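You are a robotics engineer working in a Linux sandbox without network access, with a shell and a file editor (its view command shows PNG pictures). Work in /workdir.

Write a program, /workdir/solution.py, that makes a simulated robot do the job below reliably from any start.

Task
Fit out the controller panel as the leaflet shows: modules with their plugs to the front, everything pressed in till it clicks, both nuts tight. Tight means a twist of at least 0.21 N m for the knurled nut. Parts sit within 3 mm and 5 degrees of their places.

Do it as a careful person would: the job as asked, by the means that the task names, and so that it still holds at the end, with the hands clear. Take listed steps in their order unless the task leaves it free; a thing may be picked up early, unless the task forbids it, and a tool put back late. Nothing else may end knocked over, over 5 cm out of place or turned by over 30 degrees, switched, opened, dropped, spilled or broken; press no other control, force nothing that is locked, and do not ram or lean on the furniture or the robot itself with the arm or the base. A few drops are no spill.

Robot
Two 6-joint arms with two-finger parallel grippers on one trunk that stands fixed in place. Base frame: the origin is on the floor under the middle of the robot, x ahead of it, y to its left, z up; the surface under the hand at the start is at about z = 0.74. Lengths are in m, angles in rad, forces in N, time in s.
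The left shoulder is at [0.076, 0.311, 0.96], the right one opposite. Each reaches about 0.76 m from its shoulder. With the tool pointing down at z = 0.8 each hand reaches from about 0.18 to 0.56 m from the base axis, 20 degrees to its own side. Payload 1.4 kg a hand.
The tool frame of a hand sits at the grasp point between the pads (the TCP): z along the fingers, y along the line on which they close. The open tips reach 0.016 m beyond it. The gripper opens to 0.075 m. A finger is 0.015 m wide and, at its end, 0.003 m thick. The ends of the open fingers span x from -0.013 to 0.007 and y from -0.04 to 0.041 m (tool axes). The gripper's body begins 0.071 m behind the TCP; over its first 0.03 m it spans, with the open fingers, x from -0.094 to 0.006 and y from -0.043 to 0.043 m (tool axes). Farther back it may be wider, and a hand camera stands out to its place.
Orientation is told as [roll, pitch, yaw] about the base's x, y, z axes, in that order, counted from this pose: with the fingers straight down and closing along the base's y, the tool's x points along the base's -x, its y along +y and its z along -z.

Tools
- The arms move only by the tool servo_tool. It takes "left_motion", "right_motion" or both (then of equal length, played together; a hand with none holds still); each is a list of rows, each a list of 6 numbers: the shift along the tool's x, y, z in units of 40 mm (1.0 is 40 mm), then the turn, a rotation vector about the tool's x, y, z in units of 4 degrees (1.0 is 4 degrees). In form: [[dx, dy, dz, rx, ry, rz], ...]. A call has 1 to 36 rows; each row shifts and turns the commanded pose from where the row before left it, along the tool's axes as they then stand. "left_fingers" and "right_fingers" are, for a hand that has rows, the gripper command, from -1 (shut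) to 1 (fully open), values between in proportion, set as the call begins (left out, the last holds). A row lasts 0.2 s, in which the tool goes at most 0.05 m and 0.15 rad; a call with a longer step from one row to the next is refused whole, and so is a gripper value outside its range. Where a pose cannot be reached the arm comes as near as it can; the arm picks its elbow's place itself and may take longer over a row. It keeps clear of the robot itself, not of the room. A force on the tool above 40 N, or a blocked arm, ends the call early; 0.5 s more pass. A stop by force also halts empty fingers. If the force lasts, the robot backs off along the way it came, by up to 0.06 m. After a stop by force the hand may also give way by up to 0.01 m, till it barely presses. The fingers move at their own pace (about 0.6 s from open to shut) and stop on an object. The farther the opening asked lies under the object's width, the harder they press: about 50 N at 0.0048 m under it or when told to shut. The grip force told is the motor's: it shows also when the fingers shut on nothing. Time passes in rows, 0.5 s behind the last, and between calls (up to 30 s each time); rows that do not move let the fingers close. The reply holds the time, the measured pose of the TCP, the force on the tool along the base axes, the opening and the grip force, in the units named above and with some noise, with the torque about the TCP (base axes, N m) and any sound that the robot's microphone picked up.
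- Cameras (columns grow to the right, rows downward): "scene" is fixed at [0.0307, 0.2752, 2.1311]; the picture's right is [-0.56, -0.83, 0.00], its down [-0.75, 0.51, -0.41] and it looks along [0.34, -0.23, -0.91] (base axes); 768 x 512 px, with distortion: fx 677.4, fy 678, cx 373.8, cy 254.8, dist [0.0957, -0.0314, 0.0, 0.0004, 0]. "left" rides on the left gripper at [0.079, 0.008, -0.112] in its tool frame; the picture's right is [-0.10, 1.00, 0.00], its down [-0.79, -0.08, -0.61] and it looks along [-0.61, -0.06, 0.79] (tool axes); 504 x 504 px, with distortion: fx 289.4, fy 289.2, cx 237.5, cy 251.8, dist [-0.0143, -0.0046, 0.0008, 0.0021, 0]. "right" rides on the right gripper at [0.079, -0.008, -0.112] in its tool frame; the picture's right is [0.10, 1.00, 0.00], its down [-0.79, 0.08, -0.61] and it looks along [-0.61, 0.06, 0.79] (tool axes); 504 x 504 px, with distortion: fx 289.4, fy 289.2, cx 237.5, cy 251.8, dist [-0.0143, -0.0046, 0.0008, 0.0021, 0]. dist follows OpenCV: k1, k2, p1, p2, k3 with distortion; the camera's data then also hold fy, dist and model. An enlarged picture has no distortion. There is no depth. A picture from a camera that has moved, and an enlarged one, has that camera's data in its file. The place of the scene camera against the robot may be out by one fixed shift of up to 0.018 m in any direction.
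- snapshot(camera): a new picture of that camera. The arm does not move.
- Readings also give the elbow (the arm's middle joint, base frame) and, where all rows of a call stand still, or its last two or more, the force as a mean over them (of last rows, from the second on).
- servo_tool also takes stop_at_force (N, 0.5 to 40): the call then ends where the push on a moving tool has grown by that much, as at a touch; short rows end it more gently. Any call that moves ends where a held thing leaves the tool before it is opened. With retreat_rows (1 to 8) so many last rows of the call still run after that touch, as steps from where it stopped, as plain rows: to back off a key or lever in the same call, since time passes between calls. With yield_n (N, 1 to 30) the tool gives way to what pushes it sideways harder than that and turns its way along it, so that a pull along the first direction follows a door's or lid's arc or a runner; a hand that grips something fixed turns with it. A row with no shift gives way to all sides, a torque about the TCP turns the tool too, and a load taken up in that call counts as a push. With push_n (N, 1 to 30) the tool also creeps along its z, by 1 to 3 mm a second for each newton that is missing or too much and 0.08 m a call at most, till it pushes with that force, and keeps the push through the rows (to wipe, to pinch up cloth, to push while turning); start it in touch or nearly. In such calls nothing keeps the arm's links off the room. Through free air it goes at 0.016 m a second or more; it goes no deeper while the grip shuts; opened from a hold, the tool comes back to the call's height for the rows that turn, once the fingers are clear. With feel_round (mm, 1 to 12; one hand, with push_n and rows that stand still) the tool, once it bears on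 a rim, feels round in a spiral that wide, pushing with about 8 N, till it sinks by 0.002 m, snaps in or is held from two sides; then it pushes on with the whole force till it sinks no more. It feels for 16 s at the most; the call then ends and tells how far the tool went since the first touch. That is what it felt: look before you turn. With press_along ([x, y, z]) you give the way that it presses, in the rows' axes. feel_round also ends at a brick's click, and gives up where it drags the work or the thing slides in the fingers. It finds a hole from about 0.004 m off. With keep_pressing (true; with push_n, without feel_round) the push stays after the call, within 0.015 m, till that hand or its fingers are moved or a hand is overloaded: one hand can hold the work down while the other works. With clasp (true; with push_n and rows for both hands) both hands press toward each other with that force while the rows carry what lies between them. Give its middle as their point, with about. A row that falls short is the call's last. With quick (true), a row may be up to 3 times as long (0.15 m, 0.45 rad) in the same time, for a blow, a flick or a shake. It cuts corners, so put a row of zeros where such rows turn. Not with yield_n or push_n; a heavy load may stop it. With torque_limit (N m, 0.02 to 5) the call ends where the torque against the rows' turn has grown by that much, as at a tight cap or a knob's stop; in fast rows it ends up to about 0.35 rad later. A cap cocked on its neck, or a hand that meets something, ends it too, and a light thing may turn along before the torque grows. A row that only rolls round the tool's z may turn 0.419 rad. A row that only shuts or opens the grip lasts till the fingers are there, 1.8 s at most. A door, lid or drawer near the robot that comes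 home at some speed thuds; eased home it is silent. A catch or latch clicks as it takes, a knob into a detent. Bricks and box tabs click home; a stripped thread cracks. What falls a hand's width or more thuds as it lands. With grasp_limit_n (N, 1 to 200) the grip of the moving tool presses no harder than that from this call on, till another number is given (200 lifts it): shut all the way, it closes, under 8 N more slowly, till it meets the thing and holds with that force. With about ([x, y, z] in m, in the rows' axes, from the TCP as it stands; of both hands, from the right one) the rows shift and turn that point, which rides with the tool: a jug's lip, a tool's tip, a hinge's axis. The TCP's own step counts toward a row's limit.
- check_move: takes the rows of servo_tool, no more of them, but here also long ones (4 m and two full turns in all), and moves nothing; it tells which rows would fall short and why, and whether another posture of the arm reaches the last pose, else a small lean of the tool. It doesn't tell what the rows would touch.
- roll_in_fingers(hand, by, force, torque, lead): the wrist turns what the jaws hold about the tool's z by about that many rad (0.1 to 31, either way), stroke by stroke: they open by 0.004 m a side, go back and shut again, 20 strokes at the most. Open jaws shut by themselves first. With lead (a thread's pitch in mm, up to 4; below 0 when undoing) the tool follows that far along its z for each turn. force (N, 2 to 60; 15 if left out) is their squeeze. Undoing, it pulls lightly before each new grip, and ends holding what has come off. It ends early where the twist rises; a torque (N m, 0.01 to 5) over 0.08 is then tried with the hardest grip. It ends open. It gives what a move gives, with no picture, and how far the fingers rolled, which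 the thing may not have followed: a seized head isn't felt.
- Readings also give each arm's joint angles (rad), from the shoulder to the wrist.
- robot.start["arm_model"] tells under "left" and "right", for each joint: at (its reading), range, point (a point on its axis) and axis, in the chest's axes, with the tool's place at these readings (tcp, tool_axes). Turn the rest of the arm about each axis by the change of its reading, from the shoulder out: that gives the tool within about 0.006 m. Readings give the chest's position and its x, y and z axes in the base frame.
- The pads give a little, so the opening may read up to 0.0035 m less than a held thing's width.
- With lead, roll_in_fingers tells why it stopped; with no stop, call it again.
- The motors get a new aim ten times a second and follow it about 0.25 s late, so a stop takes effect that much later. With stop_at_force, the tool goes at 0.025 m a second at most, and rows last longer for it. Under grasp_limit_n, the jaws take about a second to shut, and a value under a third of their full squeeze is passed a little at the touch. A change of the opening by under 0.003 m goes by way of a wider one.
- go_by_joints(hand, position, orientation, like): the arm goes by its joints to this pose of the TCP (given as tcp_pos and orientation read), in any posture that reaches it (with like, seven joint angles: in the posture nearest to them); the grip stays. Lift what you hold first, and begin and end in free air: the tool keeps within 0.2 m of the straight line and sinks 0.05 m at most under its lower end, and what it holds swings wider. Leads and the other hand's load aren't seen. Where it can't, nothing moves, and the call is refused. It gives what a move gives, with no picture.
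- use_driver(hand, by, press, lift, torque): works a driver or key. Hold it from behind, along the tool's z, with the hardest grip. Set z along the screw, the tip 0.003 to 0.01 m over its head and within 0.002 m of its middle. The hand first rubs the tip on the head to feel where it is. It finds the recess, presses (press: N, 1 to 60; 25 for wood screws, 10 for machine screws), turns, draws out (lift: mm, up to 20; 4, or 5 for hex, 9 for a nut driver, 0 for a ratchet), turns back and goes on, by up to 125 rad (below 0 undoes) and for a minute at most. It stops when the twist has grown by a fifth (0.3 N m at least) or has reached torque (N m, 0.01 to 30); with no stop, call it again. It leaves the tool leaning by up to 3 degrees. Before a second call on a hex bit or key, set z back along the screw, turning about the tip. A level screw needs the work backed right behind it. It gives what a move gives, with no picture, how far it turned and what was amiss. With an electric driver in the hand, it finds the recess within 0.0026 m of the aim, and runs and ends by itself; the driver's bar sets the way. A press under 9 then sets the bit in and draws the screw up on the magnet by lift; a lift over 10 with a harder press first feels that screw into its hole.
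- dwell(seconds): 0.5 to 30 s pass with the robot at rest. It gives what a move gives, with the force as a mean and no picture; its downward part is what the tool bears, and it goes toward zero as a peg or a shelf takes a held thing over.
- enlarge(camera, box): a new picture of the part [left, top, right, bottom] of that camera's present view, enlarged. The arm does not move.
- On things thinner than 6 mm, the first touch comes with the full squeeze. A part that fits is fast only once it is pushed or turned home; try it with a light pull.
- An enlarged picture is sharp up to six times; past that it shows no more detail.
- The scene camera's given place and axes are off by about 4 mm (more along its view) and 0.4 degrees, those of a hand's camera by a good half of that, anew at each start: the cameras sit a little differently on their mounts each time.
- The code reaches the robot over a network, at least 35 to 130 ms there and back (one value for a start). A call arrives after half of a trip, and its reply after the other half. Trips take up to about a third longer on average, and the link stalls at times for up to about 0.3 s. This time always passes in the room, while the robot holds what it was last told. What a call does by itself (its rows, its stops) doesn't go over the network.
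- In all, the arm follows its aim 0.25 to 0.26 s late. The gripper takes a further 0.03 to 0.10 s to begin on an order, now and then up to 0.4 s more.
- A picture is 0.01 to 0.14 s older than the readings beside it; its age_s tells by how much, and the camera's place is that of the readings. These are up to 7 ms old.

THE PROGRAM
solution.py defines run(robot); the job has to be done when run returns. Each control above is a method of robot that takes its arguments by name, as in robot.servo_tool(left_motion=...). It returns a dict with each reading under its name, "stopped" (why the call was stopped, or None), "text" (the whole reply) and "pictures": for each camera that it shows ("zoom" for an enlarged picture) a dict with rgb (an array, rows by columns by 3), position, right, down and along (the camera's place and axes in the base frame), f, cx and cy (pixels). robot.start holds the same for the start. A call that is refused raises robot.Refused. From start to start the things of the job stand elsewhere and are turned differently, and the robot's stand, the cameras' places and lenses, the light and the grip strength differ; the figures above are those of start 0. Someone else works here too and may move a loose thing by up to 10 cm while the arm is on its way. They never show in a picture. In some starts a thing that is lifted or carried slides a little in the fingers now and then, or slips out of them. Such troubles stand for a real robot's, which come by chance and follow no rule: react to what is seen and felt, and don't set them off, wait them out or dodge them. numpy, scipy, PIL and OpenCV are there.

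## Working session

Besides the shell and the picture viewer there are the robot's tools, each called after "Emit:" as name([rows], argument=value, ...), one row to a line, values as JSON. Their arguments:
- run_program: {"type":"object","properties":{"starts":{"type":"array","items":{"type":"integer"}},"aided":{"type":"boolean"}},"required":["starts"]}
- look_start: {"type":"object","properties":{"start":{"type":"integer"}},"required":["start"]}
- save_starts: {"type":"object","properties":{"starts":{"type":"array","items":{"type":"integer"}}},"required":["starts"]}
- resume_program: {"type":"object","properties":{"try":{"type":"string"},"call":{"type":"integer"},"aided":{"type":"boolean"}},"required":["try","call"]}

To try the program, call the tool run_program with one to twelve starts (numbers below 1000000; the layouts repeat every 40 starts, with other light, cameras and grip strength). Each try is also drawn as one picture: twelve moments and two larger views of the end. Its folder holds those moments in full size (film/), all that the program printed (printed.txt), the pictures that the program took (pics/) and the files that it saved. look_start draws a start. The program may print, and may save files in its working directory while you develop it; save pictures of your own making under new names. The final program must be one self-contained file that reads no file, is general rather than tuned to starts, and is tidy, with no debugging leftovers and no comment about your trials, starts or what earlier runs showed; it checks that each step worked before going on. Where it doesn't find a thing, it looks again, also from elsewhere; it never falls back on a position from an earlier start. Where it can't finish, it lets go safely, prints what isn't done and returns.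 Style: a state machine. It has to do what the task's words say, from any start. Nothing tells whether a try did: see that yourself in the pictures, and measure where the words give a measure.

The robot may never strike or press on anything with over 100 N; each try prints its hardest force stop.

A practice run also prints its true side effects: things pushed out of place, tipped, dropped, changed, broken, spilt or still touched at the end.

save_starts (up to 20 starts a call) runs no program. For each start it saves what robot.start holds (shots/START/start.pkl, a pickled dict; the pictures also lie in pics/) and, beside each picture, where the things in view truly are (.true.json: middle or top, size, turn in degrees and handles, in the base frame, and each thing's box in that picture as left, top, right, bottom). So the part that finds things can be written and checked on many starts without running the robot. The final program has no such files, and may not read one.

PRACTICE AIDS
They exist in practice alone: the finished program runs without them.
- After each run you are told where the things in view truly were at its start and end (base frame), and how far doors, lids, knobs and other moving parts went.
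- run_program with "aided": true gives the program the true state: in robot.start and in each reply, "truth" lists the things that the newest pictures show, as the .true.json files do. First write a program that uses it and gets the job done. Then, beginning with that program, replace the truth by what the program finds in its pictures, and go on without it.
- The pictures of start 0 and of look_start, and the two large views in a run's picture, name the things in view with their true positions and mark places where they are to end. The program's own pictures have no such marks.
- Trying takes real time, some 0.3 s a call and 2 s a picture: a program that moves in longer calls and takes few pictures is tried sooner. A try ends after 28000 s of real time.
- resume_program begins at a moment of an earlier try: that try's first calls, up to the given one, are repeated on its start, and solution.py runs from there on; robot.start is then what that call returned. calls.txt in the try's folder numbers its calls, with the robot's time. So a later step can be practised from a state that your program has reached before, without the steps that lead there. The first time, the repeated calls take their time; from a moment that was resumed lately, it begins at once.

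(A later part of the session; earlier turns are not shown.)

```bash
cd /workdir; ls; wc -l src/*; cat plan.py starts.py | head -60; cat devtail.py; cat build.py
```

```text
an2.py
an3.py
an4.py
ana1.py
ba0.py
ba1.py
ba2.py
ba3.py
bal.py
build.py
dev.py
devtail.py
ed.py
fake.py
feas.py
fing0.py
fing1.py
kin.py
lg.sh
lib0.py
lib1.py
mont.py
ov.py
pics
plan.py
plot.py
pm0.py
pm1.py
pm2.py
pm3.py
runs
sd0.py
sd1.py
sd2.py
shots
sid.py
sid2.py
solution.py
src
start0
starts.py
sv.py
sv2.py
t1.py
t2.py
t3.py
t4.py
t5.py
tb.py
v
x1.py
x2.py
xcommon.py
   115 src/a_geo.py
   360 src/b_vis.py
   209 src/c_parts.py
   244 src/d_arm.py
   276 src/e_hand.py
   171 src/f_find.py
   211 src/g_plan.py
   487 src/h_job.py
  2073 total
_M = list(range(10)); _R = list(range(10, 17)); _B = [17, 18, 19]
_PLAN = {0: _M, 1: _M, 3: _R, 5: _R, 6: _B, 10: _B, 2: _B, 7: _B}
_STARTS = {0: [0.0307, 0.2752, 2.1311], 1: [0.0615, 0.8863, 1.78], 2: [0.2545, -0.5245, 1.6951], 3: [0.2145, 0.0134, 1.8436], 4: [0.3161, 0.5757, 1.6531], 5: [0.2686, 0.6819, 1.5719], 6: [0.0708, -0.489, 1.6395], 7: [0.276, -0.2013, 1.8475], 8: [0.3165, 0.712, 1.5427], 9: [0.1974, 0.1722, 1.8273], 10: [0.117, 0.8942, 1.8165], 11: [0.1326, 0.9152, 1.7886], 12: [0.3328, -0.6984, 1.4596], 13: [0.1785, 0.0387, 1.8306], 14: [0.2329, -0.5054, 1.6965], 15: [0.0621, 0.2636, 2.142], 16: [0.2724, -0.0146, 1.8644], 17: [0.2678, 0.778, 1.4493], 18: [0.1345, -0.4932, 1.6674], 19: [0.303, -0.0007, 1.8694]}


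# ======== development instrumentation (not part of the final program)
import pickle as _pickle, time as _time, traceback as _tb
_LOG = open('log.txt', 'w'); _REC = []; _N = [0]; _T = [0.0]; _LOOKS = []
np.set_printoptions(precision=1, suppress=True, linewidth=220)
def log(*a):
    print(f'[{_N[0]} {_T[0]:.0f}s]', *a, file=_LOG, flush=True)
def md(v): return np.r_[v[:3] * 1e3, v[3:] / DEG]
def pr(T): return np.r_[T[:3, 3] * 1e3, turn_of(T[:3, :3]) / DEG]
_STD = ('t:', 'left_', 'right_', 'chest ', 'left joints', 'right joints')
class Spy:
    def __init__(s, robot): s._r = robot; s.start = robot.start; s.Refused = robot.Refused
    def __getattr__(s, name):
        def call(**k):
            r = getattr(s._r, name)(**k); _N[0] += 1; _T[0] = r.get('t', _T[0])
            for shot in r.get('pictures', {}).values(): shot['call'] = _N[0]
            _REC.append((name, k, {a: b if a != 'pictures' else {c: {e: f for e, f in d.items() if e != 'rgb'} for c, d in b.items()} for a, b in r.items()}))
            extra = [l for l in r['text'].split('\n') if l and not l.startswith(_STD + ('stops so far',))]
            if (extra and name not in ('snapshot', 'enlarge')) or r['stopped']: log('   >>', name, r['stopped'], ' | '.join(extra)[:400])
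            return r
        return call
_pinit = Picture.__init__
def _pi(self, shot, *a, **k):
    _pinit(self, shot, *a, **k); self.call = shot.get('call', 0)
Picture.__init__ = _pi
_find = find_pose
def find_pose(pictures, shape, guess, doubt, pivot, others=(), **k):
    t = _time.process_time(); f = _find(pictures, shape, guess, doubt, pivot, others, **k)
    name = next((th.name for th in _THINGS if th.shape is shape), '?')
    own = apply(inv(guess), pivot)
    log(f'   fit#{len(_LOOKS)} {name} {f.score:.2f}/{f.count} d', md(np.r_[apply(f.pose, own) - pivot, gap(guess, f.pose)[3:]]), 'prior', md(np.sqrt(np.diag(doubt))), 'post', md(np.sqrt(np.diag(f.doubt))) if f.doubt is not None else None, f'{_time.process_time() - t:.1f}s')
    _LOOKS.append(dict(name=name, pics=[(p.call, p.pose.copy(), p.grain) for p in pictures], shape=(shape.solids, shape.edges), guess=guess, doubt=doubt, pivot=pivot, pose=f.pose, score=f.score, post=f.doubt, others=[(o.solids, T, s) for o, T, s in others]))
    return f
_correct = Arm.correct; _FIX = []
def _co(self, thing, fit, point):
    _FIX.append(dict(side=self.side, name=thing.name, q=self.q.copy(), sense=self.sense.copy(), seen=inv(self.pose) @ fit.pose, pose=thing.pose.copy(), post=fit.doubt, point=point, call=_N[0], aim=self.aim.copy()))
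    return _correct(self, thing, fit, point)
Arm.correct = _co
_THINGS = []
_hinit = Hand.__init__
def _hi(self, robot, side, things):
    global _THINGS
    _THINGS = things; _hinit(self, robot, side, things)
Hand.__init__ = _hi
def _desc(m):
    if m is None: return 'NONE'
    G = m.target @ m.held; lean = np.degrees(np.arccos(-G[2, 2])); hd = lambda T: np.degrees(np.arctan2(-T[0, 1], T[1, 1]))
    tip = apply(m.held, FINGER_TIP * MM) / MM
    return (f"{m.hand.side} lean {lean:.0f} " + (f"from {hd(m.part.pose @ m.entry):.0f} " if m.part.pose is not None else '') + f"to {hd(G):.0f} tip {tip.round(0)} skew {np.degrees(np.linalg.norm(gap(m.entry, m.held)[3:])):.0f} "
            + (f'seat dz {(m.target[2, 3] - m.part.goal[2, 3]) / MM:.0f}' if m.final else f'stand {pr(m.target)}') + f' cost {m.cost:.1f}')
def _wrap(name):
    inner = getattr(Job, name)
    def state(self):
        log(f'== {name}', self.part.name if self.part else '')
        t = _time.process_time(); nxt = inner(self); h = self.hand
        if name in ('survey', 'find', 'tour', 'look_around'):
            log('   ', ' | '.join(f'{th.name} {None if th.pose is None else pr(th.pose).round(0)}' for th in self.things if name == 'survey' or th is self.part or th.pose is None))
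        if name in ('plan', 'carry'): log('   ', _desc(self.move))
        if name == 'land' and self.miss is not None: log('    miss', md(self.miss), 'F', h.reading('wrist_force'))
        if name == 'push': log('    read', md(self.part.off_seat(h.pose @ h.hold)), 'hardest', round(self.descent.hardest, 1))
        if name == 'pick' and h.load: log('    opening', round(h.opening, 1), 'hold vs plan', pr(self.move.held @ h.hold))
        if name in ('screw', 'reach_nut') and self.heights: log('    height', round(self.heights[-1], 2), 'start err', md(gap(self.strokes.start(self.heights[-1]), h.pose)))
        if name == 'check' and self.part.pose is not None: log('    off seat', md(self.part.off_seat(self.part.pose)))
        if _time.process_time() - t > 4: log(f'    cpu {_time.process_time() - t:.0f}s')
        if _T[0] > _LIMIT[0]: raise SystemExit
        return nxt
    state.__name__ = name; setattr(Job, name, state)
_finish = Job.finish
def _skip(self):
    if not self.waiting or self.panel.pose is None or not _SKIP: return _finish(self)
    log('!!!! GIVING UP on', self.waiting[0].name); print('gave up on', self.waiting[0].name)
    self.tries.clear(); h = self.hand
    if h is not None:
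        h.load = None; h.send(h.q + h.lag[:, 0], min(h.opening + 12, 75), grasp_limit_n=200); h.glide([h.aloft(raised(h.pose, .03))], .5)
    p = self.waiting.pop(0)
    self.waiting[:] = [o for o in self.waiting if not (p.kind is MODULE and o.kind is PLUG and o.colour == p.colour)]
    return self.choose
_skip.__name__ = 'finish'; Job.finish = _skip
for _n, _f in list(vars(Job).items()):
    if callable(_f) and getattr(_f, '__code__', None) is not None and _f.__code__.co_argcount == 1 and _n not in ('run', 'scene_view', 'measure_nut') and not _n.startswith('_'): _wrap(_n)
_search = search
def search(view, thing, known):
    f = _search(view, thing, known); log(f'   search {thing.name} {f.score:.2f}'); return f
_lip = Hand.load_in_place
def _li(self):
    p = _lip(self); log('    in place', None if p is None else md(self.load.off_seat(p))); return p
Hand.load_in_place = _li
def _note(self, what, info):
    h = self.hand; J = h.chain.jacobian(h.q, self.axis); W = np.linalg.solve(J.T, (h.aim - h.q) * STIFFNESS)
    log('   ', what, info if what != 'stroke' else '', 'open', round(h.opening, 1), 'grip', h.reading('finger_force'), 'head', round(np.degrees(np.arctan2(-h.pose[0, 1], h.pose[1, 1])), 1), 'tcp', (h.pose[:3, 3] - self.axis) * 1e3, 'lag', (h.aim - h.q) * 1e3, 'T', h.reading('wrist_torque') * 100, 'F', h.reading('wrist_force'))
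Strokes.note = _note
_LIMIT = [650]; _SKIP = True
def _start_number(robot):
    p = np.array(robot.start['pictures']['scene']['position'])
    return next((n for n, q in _STARTS.items() if np.linalg.norm(p - q) < 1e-3), None)
_survey = Job.calibrate
def _sv(self):
    nxt = _survey(self); n = _start_number(self.robot); keep = _PLAN.get(n)
    global _TORQUES
    _TORQUES = (.2, .3, .4, .5, .6, .7, .8, 1.0, 1.2, 1.5, 1.8) if n in _CRACK else (.15, .25, .35, .45)
    if keep is not None and len(self.waiting) == 20: self.waiting[:] = [self.waiting[i] for i in keep]
    return nxt
_sv.__name__ = 'calibrate'; Job.calibrate = _sv
_run = run
def run(robot):
    try: _run(Spy(robot))
    except SystemExit: print('dev time limit')
    except Exception: log(_tb.format_exc()); print(_tb.format_exc()[-600:])
    finally: _pickle.dump(dict(start={a: b for a, b in robot.start.items() if a != 'pictures'}, rec=_REC, looks=_LOOKS, fix=_FIX), open('rec.pkl', 'wb'))
import sys,glob
src=''.join(open(f).read() for f in sorted(glob.glob('/workdir/src/[a-y]_*.py')))
for extra in sys.argv[1:]: src+='\n\n'+open(extra).read()
compile(src,'solution.py','exec');open('/workdir/solution.py','w').write(src);print(len(src.split('\n')),'lines')
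```

```bash
cd /workdir; cat src/h_job.py
```

```text
# ---------------------------------------------------------------- the job

FOUND = 0.56


class Job:
    """The state machine. Each state is a method that does one step, checks it and gives the next state."""

    def __init__(self, robot):
        self.robot = robot
        self.panel = Thing("panel", panel_shape())
        self.waiting = parts_list(self.panel)
        self.fixtures = [Thing("plug rack", rack_shape(192, 9)), Thing("fuse rack", rack_shape(114, 14)),
                         Thing("rest", rest_shape())]
        self.things = [self.panel] + self.fixtures + self.waiting
        self.hands = [Hand(robot, side, self.things) for side in HANDS]
        self.scene_fix = np.eye(4)
        self.ghosts = []
        self.tries = collections.Counter()
        self.part = self.hand = self.move = self.planner = self.descent = self.miss = self.strokes = self.heights = None

    def run(self):
        state = self.survey
        while state is not None:
            self.tries[state.__name__] += 1
            if self.tries[state.__name__] > (45 if state in (self.land, self.adjust, self.push, self.screw) else 8):
                state = self.finish
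            try:
                state = state()
            except (Trouble, self.robot.Refused) as trouble:
                print(f"{state.__name__}: {trouble}")
                state = None if state == self.finish else self.recover

    # ------------------------------------------------------------ looking

    def scene_view(self):
        """The scene camera's view of the work area, sharpened by enlarged pictures, with both arms out of the way."""
        for hand in self.hands:
            hand.park()
        whole = Picture(self.robot.snapshot(camera="scene")["pictures"]["scene"])
        pixels = whole.project([(x, y, TABLE_Z + 0.02) for x in (0.31, 0.83) for y in (-0.48, 0.48)])
        low, high = pixels.min(0).clip(0, whole.size), pixels.max(0).clip(0, whole.size)
        size = whole.size * whole.focal[0] * 0.75 * MM / np.linalg.norm(whole.eye - (0.57, 0, TABLE_Z))
        counts = np.ceil((high - low) / (0.9 * size)).astype(int)
        pictures = [whole]
        for corner in itertools.product(*map(np.linspace, low, high - size, counts)):
            reply = self.robot.enlarge(camera="scene", box=[int(v) for v in np.r_[corner, corner + size]])
            pictures.append(Picture(reply["pictures"]["zoom"]))
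        for picture in pictures:
            picture.pose = self.scene_fix @ picture.pose
        return Overview(pictures)

    def search_for(self, things, view, doubt, ghosts=()):
        """Searches a view for the things, the larger ones first, and notes those that it shows."""
        order = ["module", "rack", "bar", "relay", "fuse", "plug", "nut", "rest"]
        old = {thing: thing.pose for thing in things}
        for thing in things:
            thing.pose = None
        for thing in sorted(things, key=lambda thing: order.index(thing.name.split()[-1])):
            fit = search(view, thing, [other for other in self.things if other.pose is not None] + list(ghosts))
            if fit.score > (FOUND if thing.loose else 0.35):
                thing.lies(fit.pose, fit.doubt + doubt)
        for kind in (MODULE, PLUG):
            self.tell_grey_from_white([part for part in self.waiting if part.kind is kind and part.pose is not None
                                       and part.colour in ("grey", "white")], view)
        for thing, pose in old.items():
            if thing.pose is None and pose is not None and not any(
                    other.pose is not None and other.loose and np.linalg.norm(other.pose[:3, 3] - pose[:3, 3]) < 15 * MM
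                    for other in self.things):
                thing.pose = pose

    @staticmethod
    def tell_grey_from_white(pair, view):
        if len(pair) == 2:
            grey, white = (view.lightness(part.shape, part.pose) for part in pair)
            if grey > 1.1 * white > 20:
                pair[0].pose, pair[1].pose = pair[1].pose, pair[0].pose

    def search_by_hand(self, hand, point):
        """Looks down on a point of the table with a hand's camera and searches there for what is missing."""
        self.use(hand)
        picture = hand.look_at(np.asarray(point))
        hand.sight(self.panel, picture)
        picture.pose = hand.pose @ hand.mount
        missing = [thing for thing in self.things if thing.pose is None]
        self.search_for(missing, Overview([picture]), doubt_of((6, 6, 1), (0.5, 0.5, 2)))

    def use(self, hand):
        self.hand = hand
        for other in self.hands:
            if other is not hand:
                other.park()

    def survey(self):
        """Finds the panel, and by it how the scene camera truly stands, and then all other things."""
        view = self.scene_view()
        fit = search(view, self.panel, [])
        if fit.score < 0.45:
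            return self.survey_by_hand
        seen = fit_pose([view], self.panel.shape, fit.pose, doubt_of((10, 10, 12), (0.5, 0.5, 1)), (), (7, 4, 3, 3)).pose
        self.panel.lies(frame((*seen[:2, 3], TABLE_Z)) @ yawed(yaw_of(seen)), doubt_of(0.15, 0.07))
        self.scene_fix = self.panel.pose @ inv(seen)
        view.pose = self.scene_fix @ view.pose
        self.search_for(self.things[1:], view, doubt_of((2.5, 2.5, 0.3), (0.3, 0.3, 2)))
        return self.calibrate

    def survey_by_hand(self):
        """Looks for the panel with the hands' cameras, where the scene camera doesn't show it."""
        for hand, y in itertools.product(self.hands, (0.05, 0.25)):
            self.use(hand)
            fit = search(Overview([hand.look_at(np.array([0.55, y * hand.way]))]), self.panel, [])
            if fit.score > 0.4:
                self.panel.lies(frame((*fit.pose[:2, 3], TABLE_Z)) @ yawed(yaw_of(fit.pose)), doubt_of(0.15, 0.07))
                return self.calibrate
        return self.finish

    def calibrate(self):
        """Lets each hand learn how its camera sits and how far its arm is out, by looking at the panel."""
        for hand in self.hands:
            self.use(hand)
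            hand.calibrate()
            seen = 0
            for x, y, z, lean in ((-105, 100, 190, 10), (-25, 30, 140, 35)):
                hand.travel(self.panel.pose @ shift(x, y * hand.way, z) @ leaning(0, lean * DEG), FULL_OPENING, 3)
                seen += hand.sight(self.panel, hand.picture())
            if not seen:
                return self.survey
        return self.tour

    def find(self):
        """Looks for all waiting parts anew with the scene camera."""
        self.search_for(list(self.waiting), self.scene_view(), doubt_of((3, 3, 0.3), (0.3, 0.3, 2)), self.ghosts)
        return self.tour

    def tour(self):
        """Goes over the table with the hands' cameras for as long as a part is missing."""
        spots = [(0.52, 0.32), (0.68, 0.3), (0.55, 0.03), (0.36, 0.12), (0.36, 0.42)]
        visits = [(hand, (x, y * hand.way)) for (x, y), hand in itertools.product(spots, self.hands)]
        for hand, point in visits:
            if all(part.pose is not None for part in self.waiting):
                break
            self.search_by_hand(hand, point)
        return self.choose

    def look_around(self):
        """The part isn't where it was known to be: looks for it around there."""
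        part = self.part
        ghost = Thing("ghost", part.shape, True).lies(part.pose)
        part.pose = None
        self.search_by_hand(self.hand, ghost.pose[:2, 3])
        if part.pose is not None:
            return self.choose
        self.ghosts = self.ghosts[-3:] + [ghost]
        return self.find

    # ------------------------------------------------------------ choosing

    def choose(self):
        """Takes up the next part in the leaflet's order; of two like parts, the one that is easier to get."""
        if not self.waiting:
            return self.finish
        self.part = part = self.waiting[0]
        twin = next((other for other in self.waiting[1:] if other.name == part.name and other.pose is not None), None)
        if twin is not None:
            costs = []
            for _ in range(2):
                move = None if part.pose is None else self.plan_for(part).next_move()
                costs.append(np.inf if move is None else move.cost)
                self.swap(part, twin)
            if costs[1] < costs[0] or part.pose is None:
                self.swap(part, twin)
        return self.find if part.pose is None else self.plan

    @staticmethod
    def swap(part, twin):
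        part.pose, part.doubt, twin.pose, twin.doubt = twin.pose, twin.doubt, part.pose, part.doubt

    def plan_for(self, part, things=None):
        return Planner(self.hands, part, self.things if things is None else things)

    def plan(self):
        """Finds a move for the part or, where loose parts are in the way, for one of these."""
        self.planner = self.plan_for(self.part)
        if self.part is self.waiting[0]:
            self.move = self.planner.next_move()
        else:
            self.move = self.planner.to_stand(False) or self.planner.to_stand(True)
        if self.move is not None:
            self.use(self.move.hand)
            return self.approach
        move = self.plan_for(self.part, [thing for thing in self.things if not thing.loose]).next_move()
        if move is not None:
            poses = np.array([self.part.footing @ move.entry, move.target @ move.held])
            for other in self.waiting:
                if other is not self.part and not np.isfinite(
                        strain(move.hand, poses, [move.span + 8, move.width + 2], Terrain([other]))).all():
                    self.part = other
                    return self.plan
        return self.find

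    # ------------------------------------------------------------ picking up

    def above(self, height):
        """The tool's pose for the planned grip, raised till the fingertips are so many mm over the part."""
        pose = self.part.footing @ self.move.entry
        top = apply(self.part.pose, self.part.shape.corners)[:, 2].max()
        return raised(pose, top + height * MM - apply(pose, PAD * MM)[:, 2].min())

    def approach(self):
        """Goes over the part and makes sure that it is still there."""
        hand, part, move = self.hand, self.part, self.move
        openings = np.minimum(move.span + np.array([18, 13, 8]), FULL_OPENING)
        costs = strain(hand, np.array([part.footing @ move.entry] * 3), openings, self.planner.terrain)
        hand.travel(self.above(25), openings[np.argmin(costs + [0, 0.3, 1])])
        planned = part.pose
        if not hand.sight(part, hand.picture()):
            return self.look_around
        moved = gap(planned, part.pose)
        return self.plan if np.linalg.norm(moved[:3]) > 8 * MM or np.linalg.norm(moved[3:]) > 10 * DEG else self.pick

    def pick(self):
        """Lowers the fingers around the part, shuts them and lifts it."""
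        hand, part, move = self.hand, self.part, self.move
        for height in (6, 3):
            hand.move([self.above(height)], 0.5 if height > 3 else 0.2)
            if not hand.sight(part, hand.close_up(part, part.pose)):
                return self.look_around
            aside = (inv(self.above(height)) @ hand.pose)[1, 3] / MM
            if abs(aside) < (hand.opening - move.span) / 2 - 2.5:
                break
        entry = part.footing @ move.entry
        hand.move([entry], 0.2)
        short = gap(entry, hand.pose)[2]
        if short > 1.5 * MM:
            hand.move([raised(entry, -0.5 * short)], 0.2)
        if gap(entry, hand.pose)[2] > 5 * MM:
            hand.lift(30)
            return self.plan
        slide = (inv(hand.pose) @ entry)[:3, 3] * (1, 0, 1)
        hand.send(hand.aim, 0, still=3)
        if not move.width - 4.5 < hand.opening < move.width + 7:
            hand.grip(min(move.span + 12, FULL_OPENING))
            hand.lift(30)
            return self.look_around
        hand.load, hand.hold = part, frame(slide) @ inv(move.held)
        origin, part.pose = part.footing, None
        hand.lift(45, 0.5)
        picture = hand.close_up(part, hand.pose @ hand.hold)
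        if hand.sight_load(picture, 3, 3) or hand.sight_load(picture, 8, 15):
            return self.carry
        self.move.target = origin
        return self.set_down

    def carry(self):
        """Chooses where to take the part, as it now lies in the fingers."""
        self.move = self.planner.with_load(self.hand)
        if self.move is None:
            return self.finish
        if not self.move.final:
            return self.set_down
        return self.hover

    def set_down(self):
        """Stands the part on the table, to be taken anew."""
        hand, part, target = self.hand, self.part, self.move.target
        hand.travel(raised(target, 25 * MM) @ inv(hand.hold))
        hand.sight_load(hand.close_up(part, hand.pose @ hand.hold), 3, 4)
        hand.move([raised(target, 14 * MM) @ inv(hand.hold)], 0.3)
        Descent(hand, target @ inv(hand.hold), target[:3, 3]).run(2.0)
        hand.relax()
        spot = (hand.pose @ hand.hold)[:3, 3]
        part.lies(frame((*spot[:2], target[2, 3]), target[:3, :3]), doubt_of((6, 6, 0.5), (0.7, 0.7, 4)))
        hand.release(8)
        hand.lift(30)
        return self.choose

    # ------------------------------------------------------------ fitting

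    def over_seat(self, height):
        """The tool's pose with the part so many mm above where it first touches the panel."""
        part, target = self.part, self.move.target
        return raised(target, part.goal[2, 3] + (part.kind.touch + height) * MM - target[2, 3]) @ inv(self.hand.hold)

    def hover(self):
        """Brings the part over its seat and measures both."""
        hand, part = self.hand, self.part
        point = raised(part.goal, part.kind.touch * MM)[:3, 3]
        hand.travel(self.over_seat(32))
        picture, hold = hand.picture(), hand.hold
        seen = hand.sight_load(picture, 2, 2) or hand.sight_load(picture, 8, 15)
        if not (hand.sight(self.panel, picture, point) and seen):
            hand.lift(20)
            return self.hover
        if np.linalg.norm(gap(hold, hand.hold)[3:]) > 6 * DEG:
            return self.carry
        hand.move([self.over_seat(15)], 0.3)
        picture = hand.close_up(part, hand.pose @ hand.hold, part.goal)
        hand.sight(self.panel, picture, point)
        hand.sight_load(picture, 1, 1)
        self.descent = Descent(hand, self.over_seat(0), point)
        hand.sounds.clear()
        return self.land

    def land(self):
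        """Lands the part lightly on its socket and looks whether it is in line."""
        hand, part, descent = self.hand, self.part, self.descent
        descent.run()
        pose = hand.load_in_place()
        if pose is None:
            return self.back_off
        self.miss = gap(descent.goal @ hand.hold, pose)
        aside = np.abs(self.miss[:2]).max() / MM + abs(self.miss[5]) * BAR_HOLE * (part.kind is BAR)
        if self.miss[2] < -1.2 * MM or aside < 1.5 + 0.1 * descent.runs:
            return self.push
        return self.adjust

    def adjust(self):
        if self.descent.runs >= 9:
            return self.back_off
        self.descent.take_out(self.miss)
        return self.land

    def back_off(self):
        self.hand.relax()
        self.hand.lift(25)
        return self.hover

    def push(self):
        """Pushes the part in, with a wiggle if need be. One that came in aslant is only pushed partway."""
        hand, part, descent = self.hand, self.part, self.descent
        touch = part.kind.touch
        if part.kind is BAR:
            force, enough = 6, touch / 2
        elif part.kind is NUT:
            force, enough = 5, touch - THREAD_START - 1.5
        elif tilt_of(self.move.target) > 1 * DEG:
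            force, enough = 7, 2.5
        else:
            force, enough = descent.hardest, touch - 1.2
        steer = -2 * self.miss[:2] / max(np.linalg.norm(self.miss[:2]), 1 * MM)
        sunk = 0.0
        for wiggle in (0, 1.5):
            descent.press(force, touch, steer, wiggle, 0.1 * wiggle * (part.kind is BAR))
            if hand.heard("snap"):
                return self.let_go
            pose = hand.load_in_place()
            sunk = sunk if pose is None else (part.goal[2, 3] - pose[2, 3]) / MM + touch
            if sunk > enough:
                return self.let_go
        return self.let_go if sunk > (3.5 if part.kind.foot else enough - 2.5) else self.adjust

    def let_go(self):
        hand, part = self.hand, self.part
        hand.relax()
        part.lies(hand.pose @ hand.hold, doubt_of(2, 2))
        hand.release(5)
        hand.lift(32)
        return self.reach_nut if part.kind is NUT else self.check

    def check(self):
        """Looks whether the part sits in its place, and whether it has clicked."""
        hand, part = self.hand, self.part
        seat = nudged(part.pose, -part.off_seat(part.pose))
        picture = hand.close_up(part, seat, raised(seat, 10 * MM))
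        hand.sight(self.panel, picture, seat[:3, 3])
        clicked = hand.heard("snap")
        guess = seat if clicked or part.kind is BAR else between(seat, part.pose, 0.8)
        fit = hand.find(part, picture, guess, doubt_of((1, 1, 3), 2), seat[:3, 3])
        if fit.score < SEEN:
            return self.fitted if clicked else self.look_around
        part.pose = fit.pose
        off = part.off_seat(fit.pose)
        if clicked and off[2] < 4.5 * MM:
            return self.fitted
        if np.abs(off[:2]).max() > 4 * MM or off[2] > (part.kind.touch + 0.5) * MM or np.linalg.norm(off[3:]) > 10 * DEG:
            return self.choose
        return self.fitted if off[2] < 1.5 * MM and (part.kind is BAR or self.tries["press"] >= 3) else self.press

    def press(self):
        """Presses the part home with the shut fingertips, in the posture that lets an arm press hardest."""
        part = self.part
        top = apply(part.goal, (4 * MM * (part.kind is MODULE), 0, 0))
        top[2] = apply(part.pose, (0, 0, part.kind.height * MM))[2]
        poses = np.array([frame(top) @ shift(*-apply(tool, FINGER_TIP)) @ tool for tool in
                          (leaning(yaw * DEG, lean * DEG) for yaw in range(-45, 46, 15) for lean in range(10, 61, 5))])
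        terrain = Terrain([thing for thing in self.things if thing is not part])
        costs = [strain(hand, raised(poses, 2 * MM), 0, terrain) + (hand is not self.hand)
                 - [hand.hardest(q, top) for q in hand.solve(poses)] for hand in self.hands]
        side, best = np.unravel_index(np.argmin(costs), np.shape(costs))
        hand = self.hands[side]
        self.use(hand)
        hand.travel(raised(poses[best], 16 * MM), 0)
        hand.sight(self.panel, hand.picture(), top)
        descent = Descent(hand, poses[best], top)
        hand.sounds.clear()
        descent.run()
        for wiggle in (0, 1.5):
            if not hand.heard("snap"):
                descent.press(descent.hardest, 3, wiggle=wiggle)
        hand.relax()
        hand.move([raised(hand.pose, 20 * MM)], 0.4, 40)
        return self.check

    # ------------------------------------------------------------ the nuts

    def measure_nut(self):
        """How many mm the nut stands over its seat; None where it isn't seen on its stud."""
        hand, part = self.hand, self.part
        picture = hand.close_up(part, part.pose, part.goal)
        hand.sight(self.panel, picture, part.pose[:3, 3])
        fit = hand.find(part, picture, part.pose, doubt_of((0.7, 0.7, 2.5), 1), part.pose[:3, 3])
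        if fit.score < SEEN:
            return None
        part.pose = raised(part.goal, fit.pose[2, 3] - part.goal[2, 3])
        return (part.pose[2, 3] - part.goal[2, 3]) / MM

    def reach_nut(self):
        """Brings the open fingers around the nut on its stud."""
        part = self.part
        part.pose = raised(part.goal, THREAD_START * MM)
        self.strokes = Strokes(self.hands, part, Terrain([thing for thing in self.things if thing is not part]))
        self.use(self.strokes.hand)
        self.hand.travel(self.strokes.start(THREAD_START + 22), Strokes.OPENING)
        height = self.measure_nut()
        if height is None:
            return self.look_around
        self.hand.move([self.strokes.start(height + 6)], 0.3)
        self.hand.sight(self.panel, self.hand.close_up(part, part.pose), part.pose[:3, 3])
        self.hand.move([self.strokes.start(height)], 0.2)
        self.heights = [height]
        return self.screw

    def screw(self):
        """Gives the nut a stroke with a light grip, which slips once the nut is down, and watches it sink."""
        heights = self.heights
        self.strokes.turn(heights[-1])
        self.strokes.go_back(heights[-1])
        height = self.measure_nut()
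        if height is None:
            self.hand.lift(30)
            return self.reach_nut
        heights.append(height)
        if len(heights) > 2 and heights[-3] - height < 0.35 and height < 1.5:
            return self.tighten
        return self.screw

    def tighten(self):
        """Twists the nut with a firm grip till it stands against the torque."""
        self.strokes.tighten(self.heights[-1])
        self.hand.lift(40)
        return self.fitted

    def fitted(self):
        """Counts the part as one with the panel from now on."""
        self.panel.shape = self.panel.shape.joined(self.part.shape, self.part.seat)
        self.waiting.remove(self.part)
        self.things.remove(self.part)
        self.tries.clear()
        return self.choose

    # ------------------------------------------------------------ trouble and the end

    def recover(self):
        """After a move was cut short: backs off upward, and carries on or looks anew."""
        hand = self.hand
        if hand is None or self.panel.pose is None:
            return self.survey
        if hand.load and (hand.opening < 4 or "left the tool" in (hand.reply["stopped"] or "")):
            hand.load = None
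        hand.send(hand.q + hand.lag[:, 0], None if hand.load else min(hand.opening + 8, FULL_OPENING))
        hand.glide([hand.aloft(raised(hand.pose, 20 * MM))], 0.5)
        return self.carry if hand.load else self.find

    def finish(self):
        """Puts down what a hand still holds, takes both hands away and tells what isn't done."""
        if self.waiting:
            print("Not done:", ", ".join(part.name for part in self.waiting))
        else:
            print("The panel is fitted out.")
        for hand in self.hands:
            hand.park()


def run(robot):
    Job(robot).run()
```

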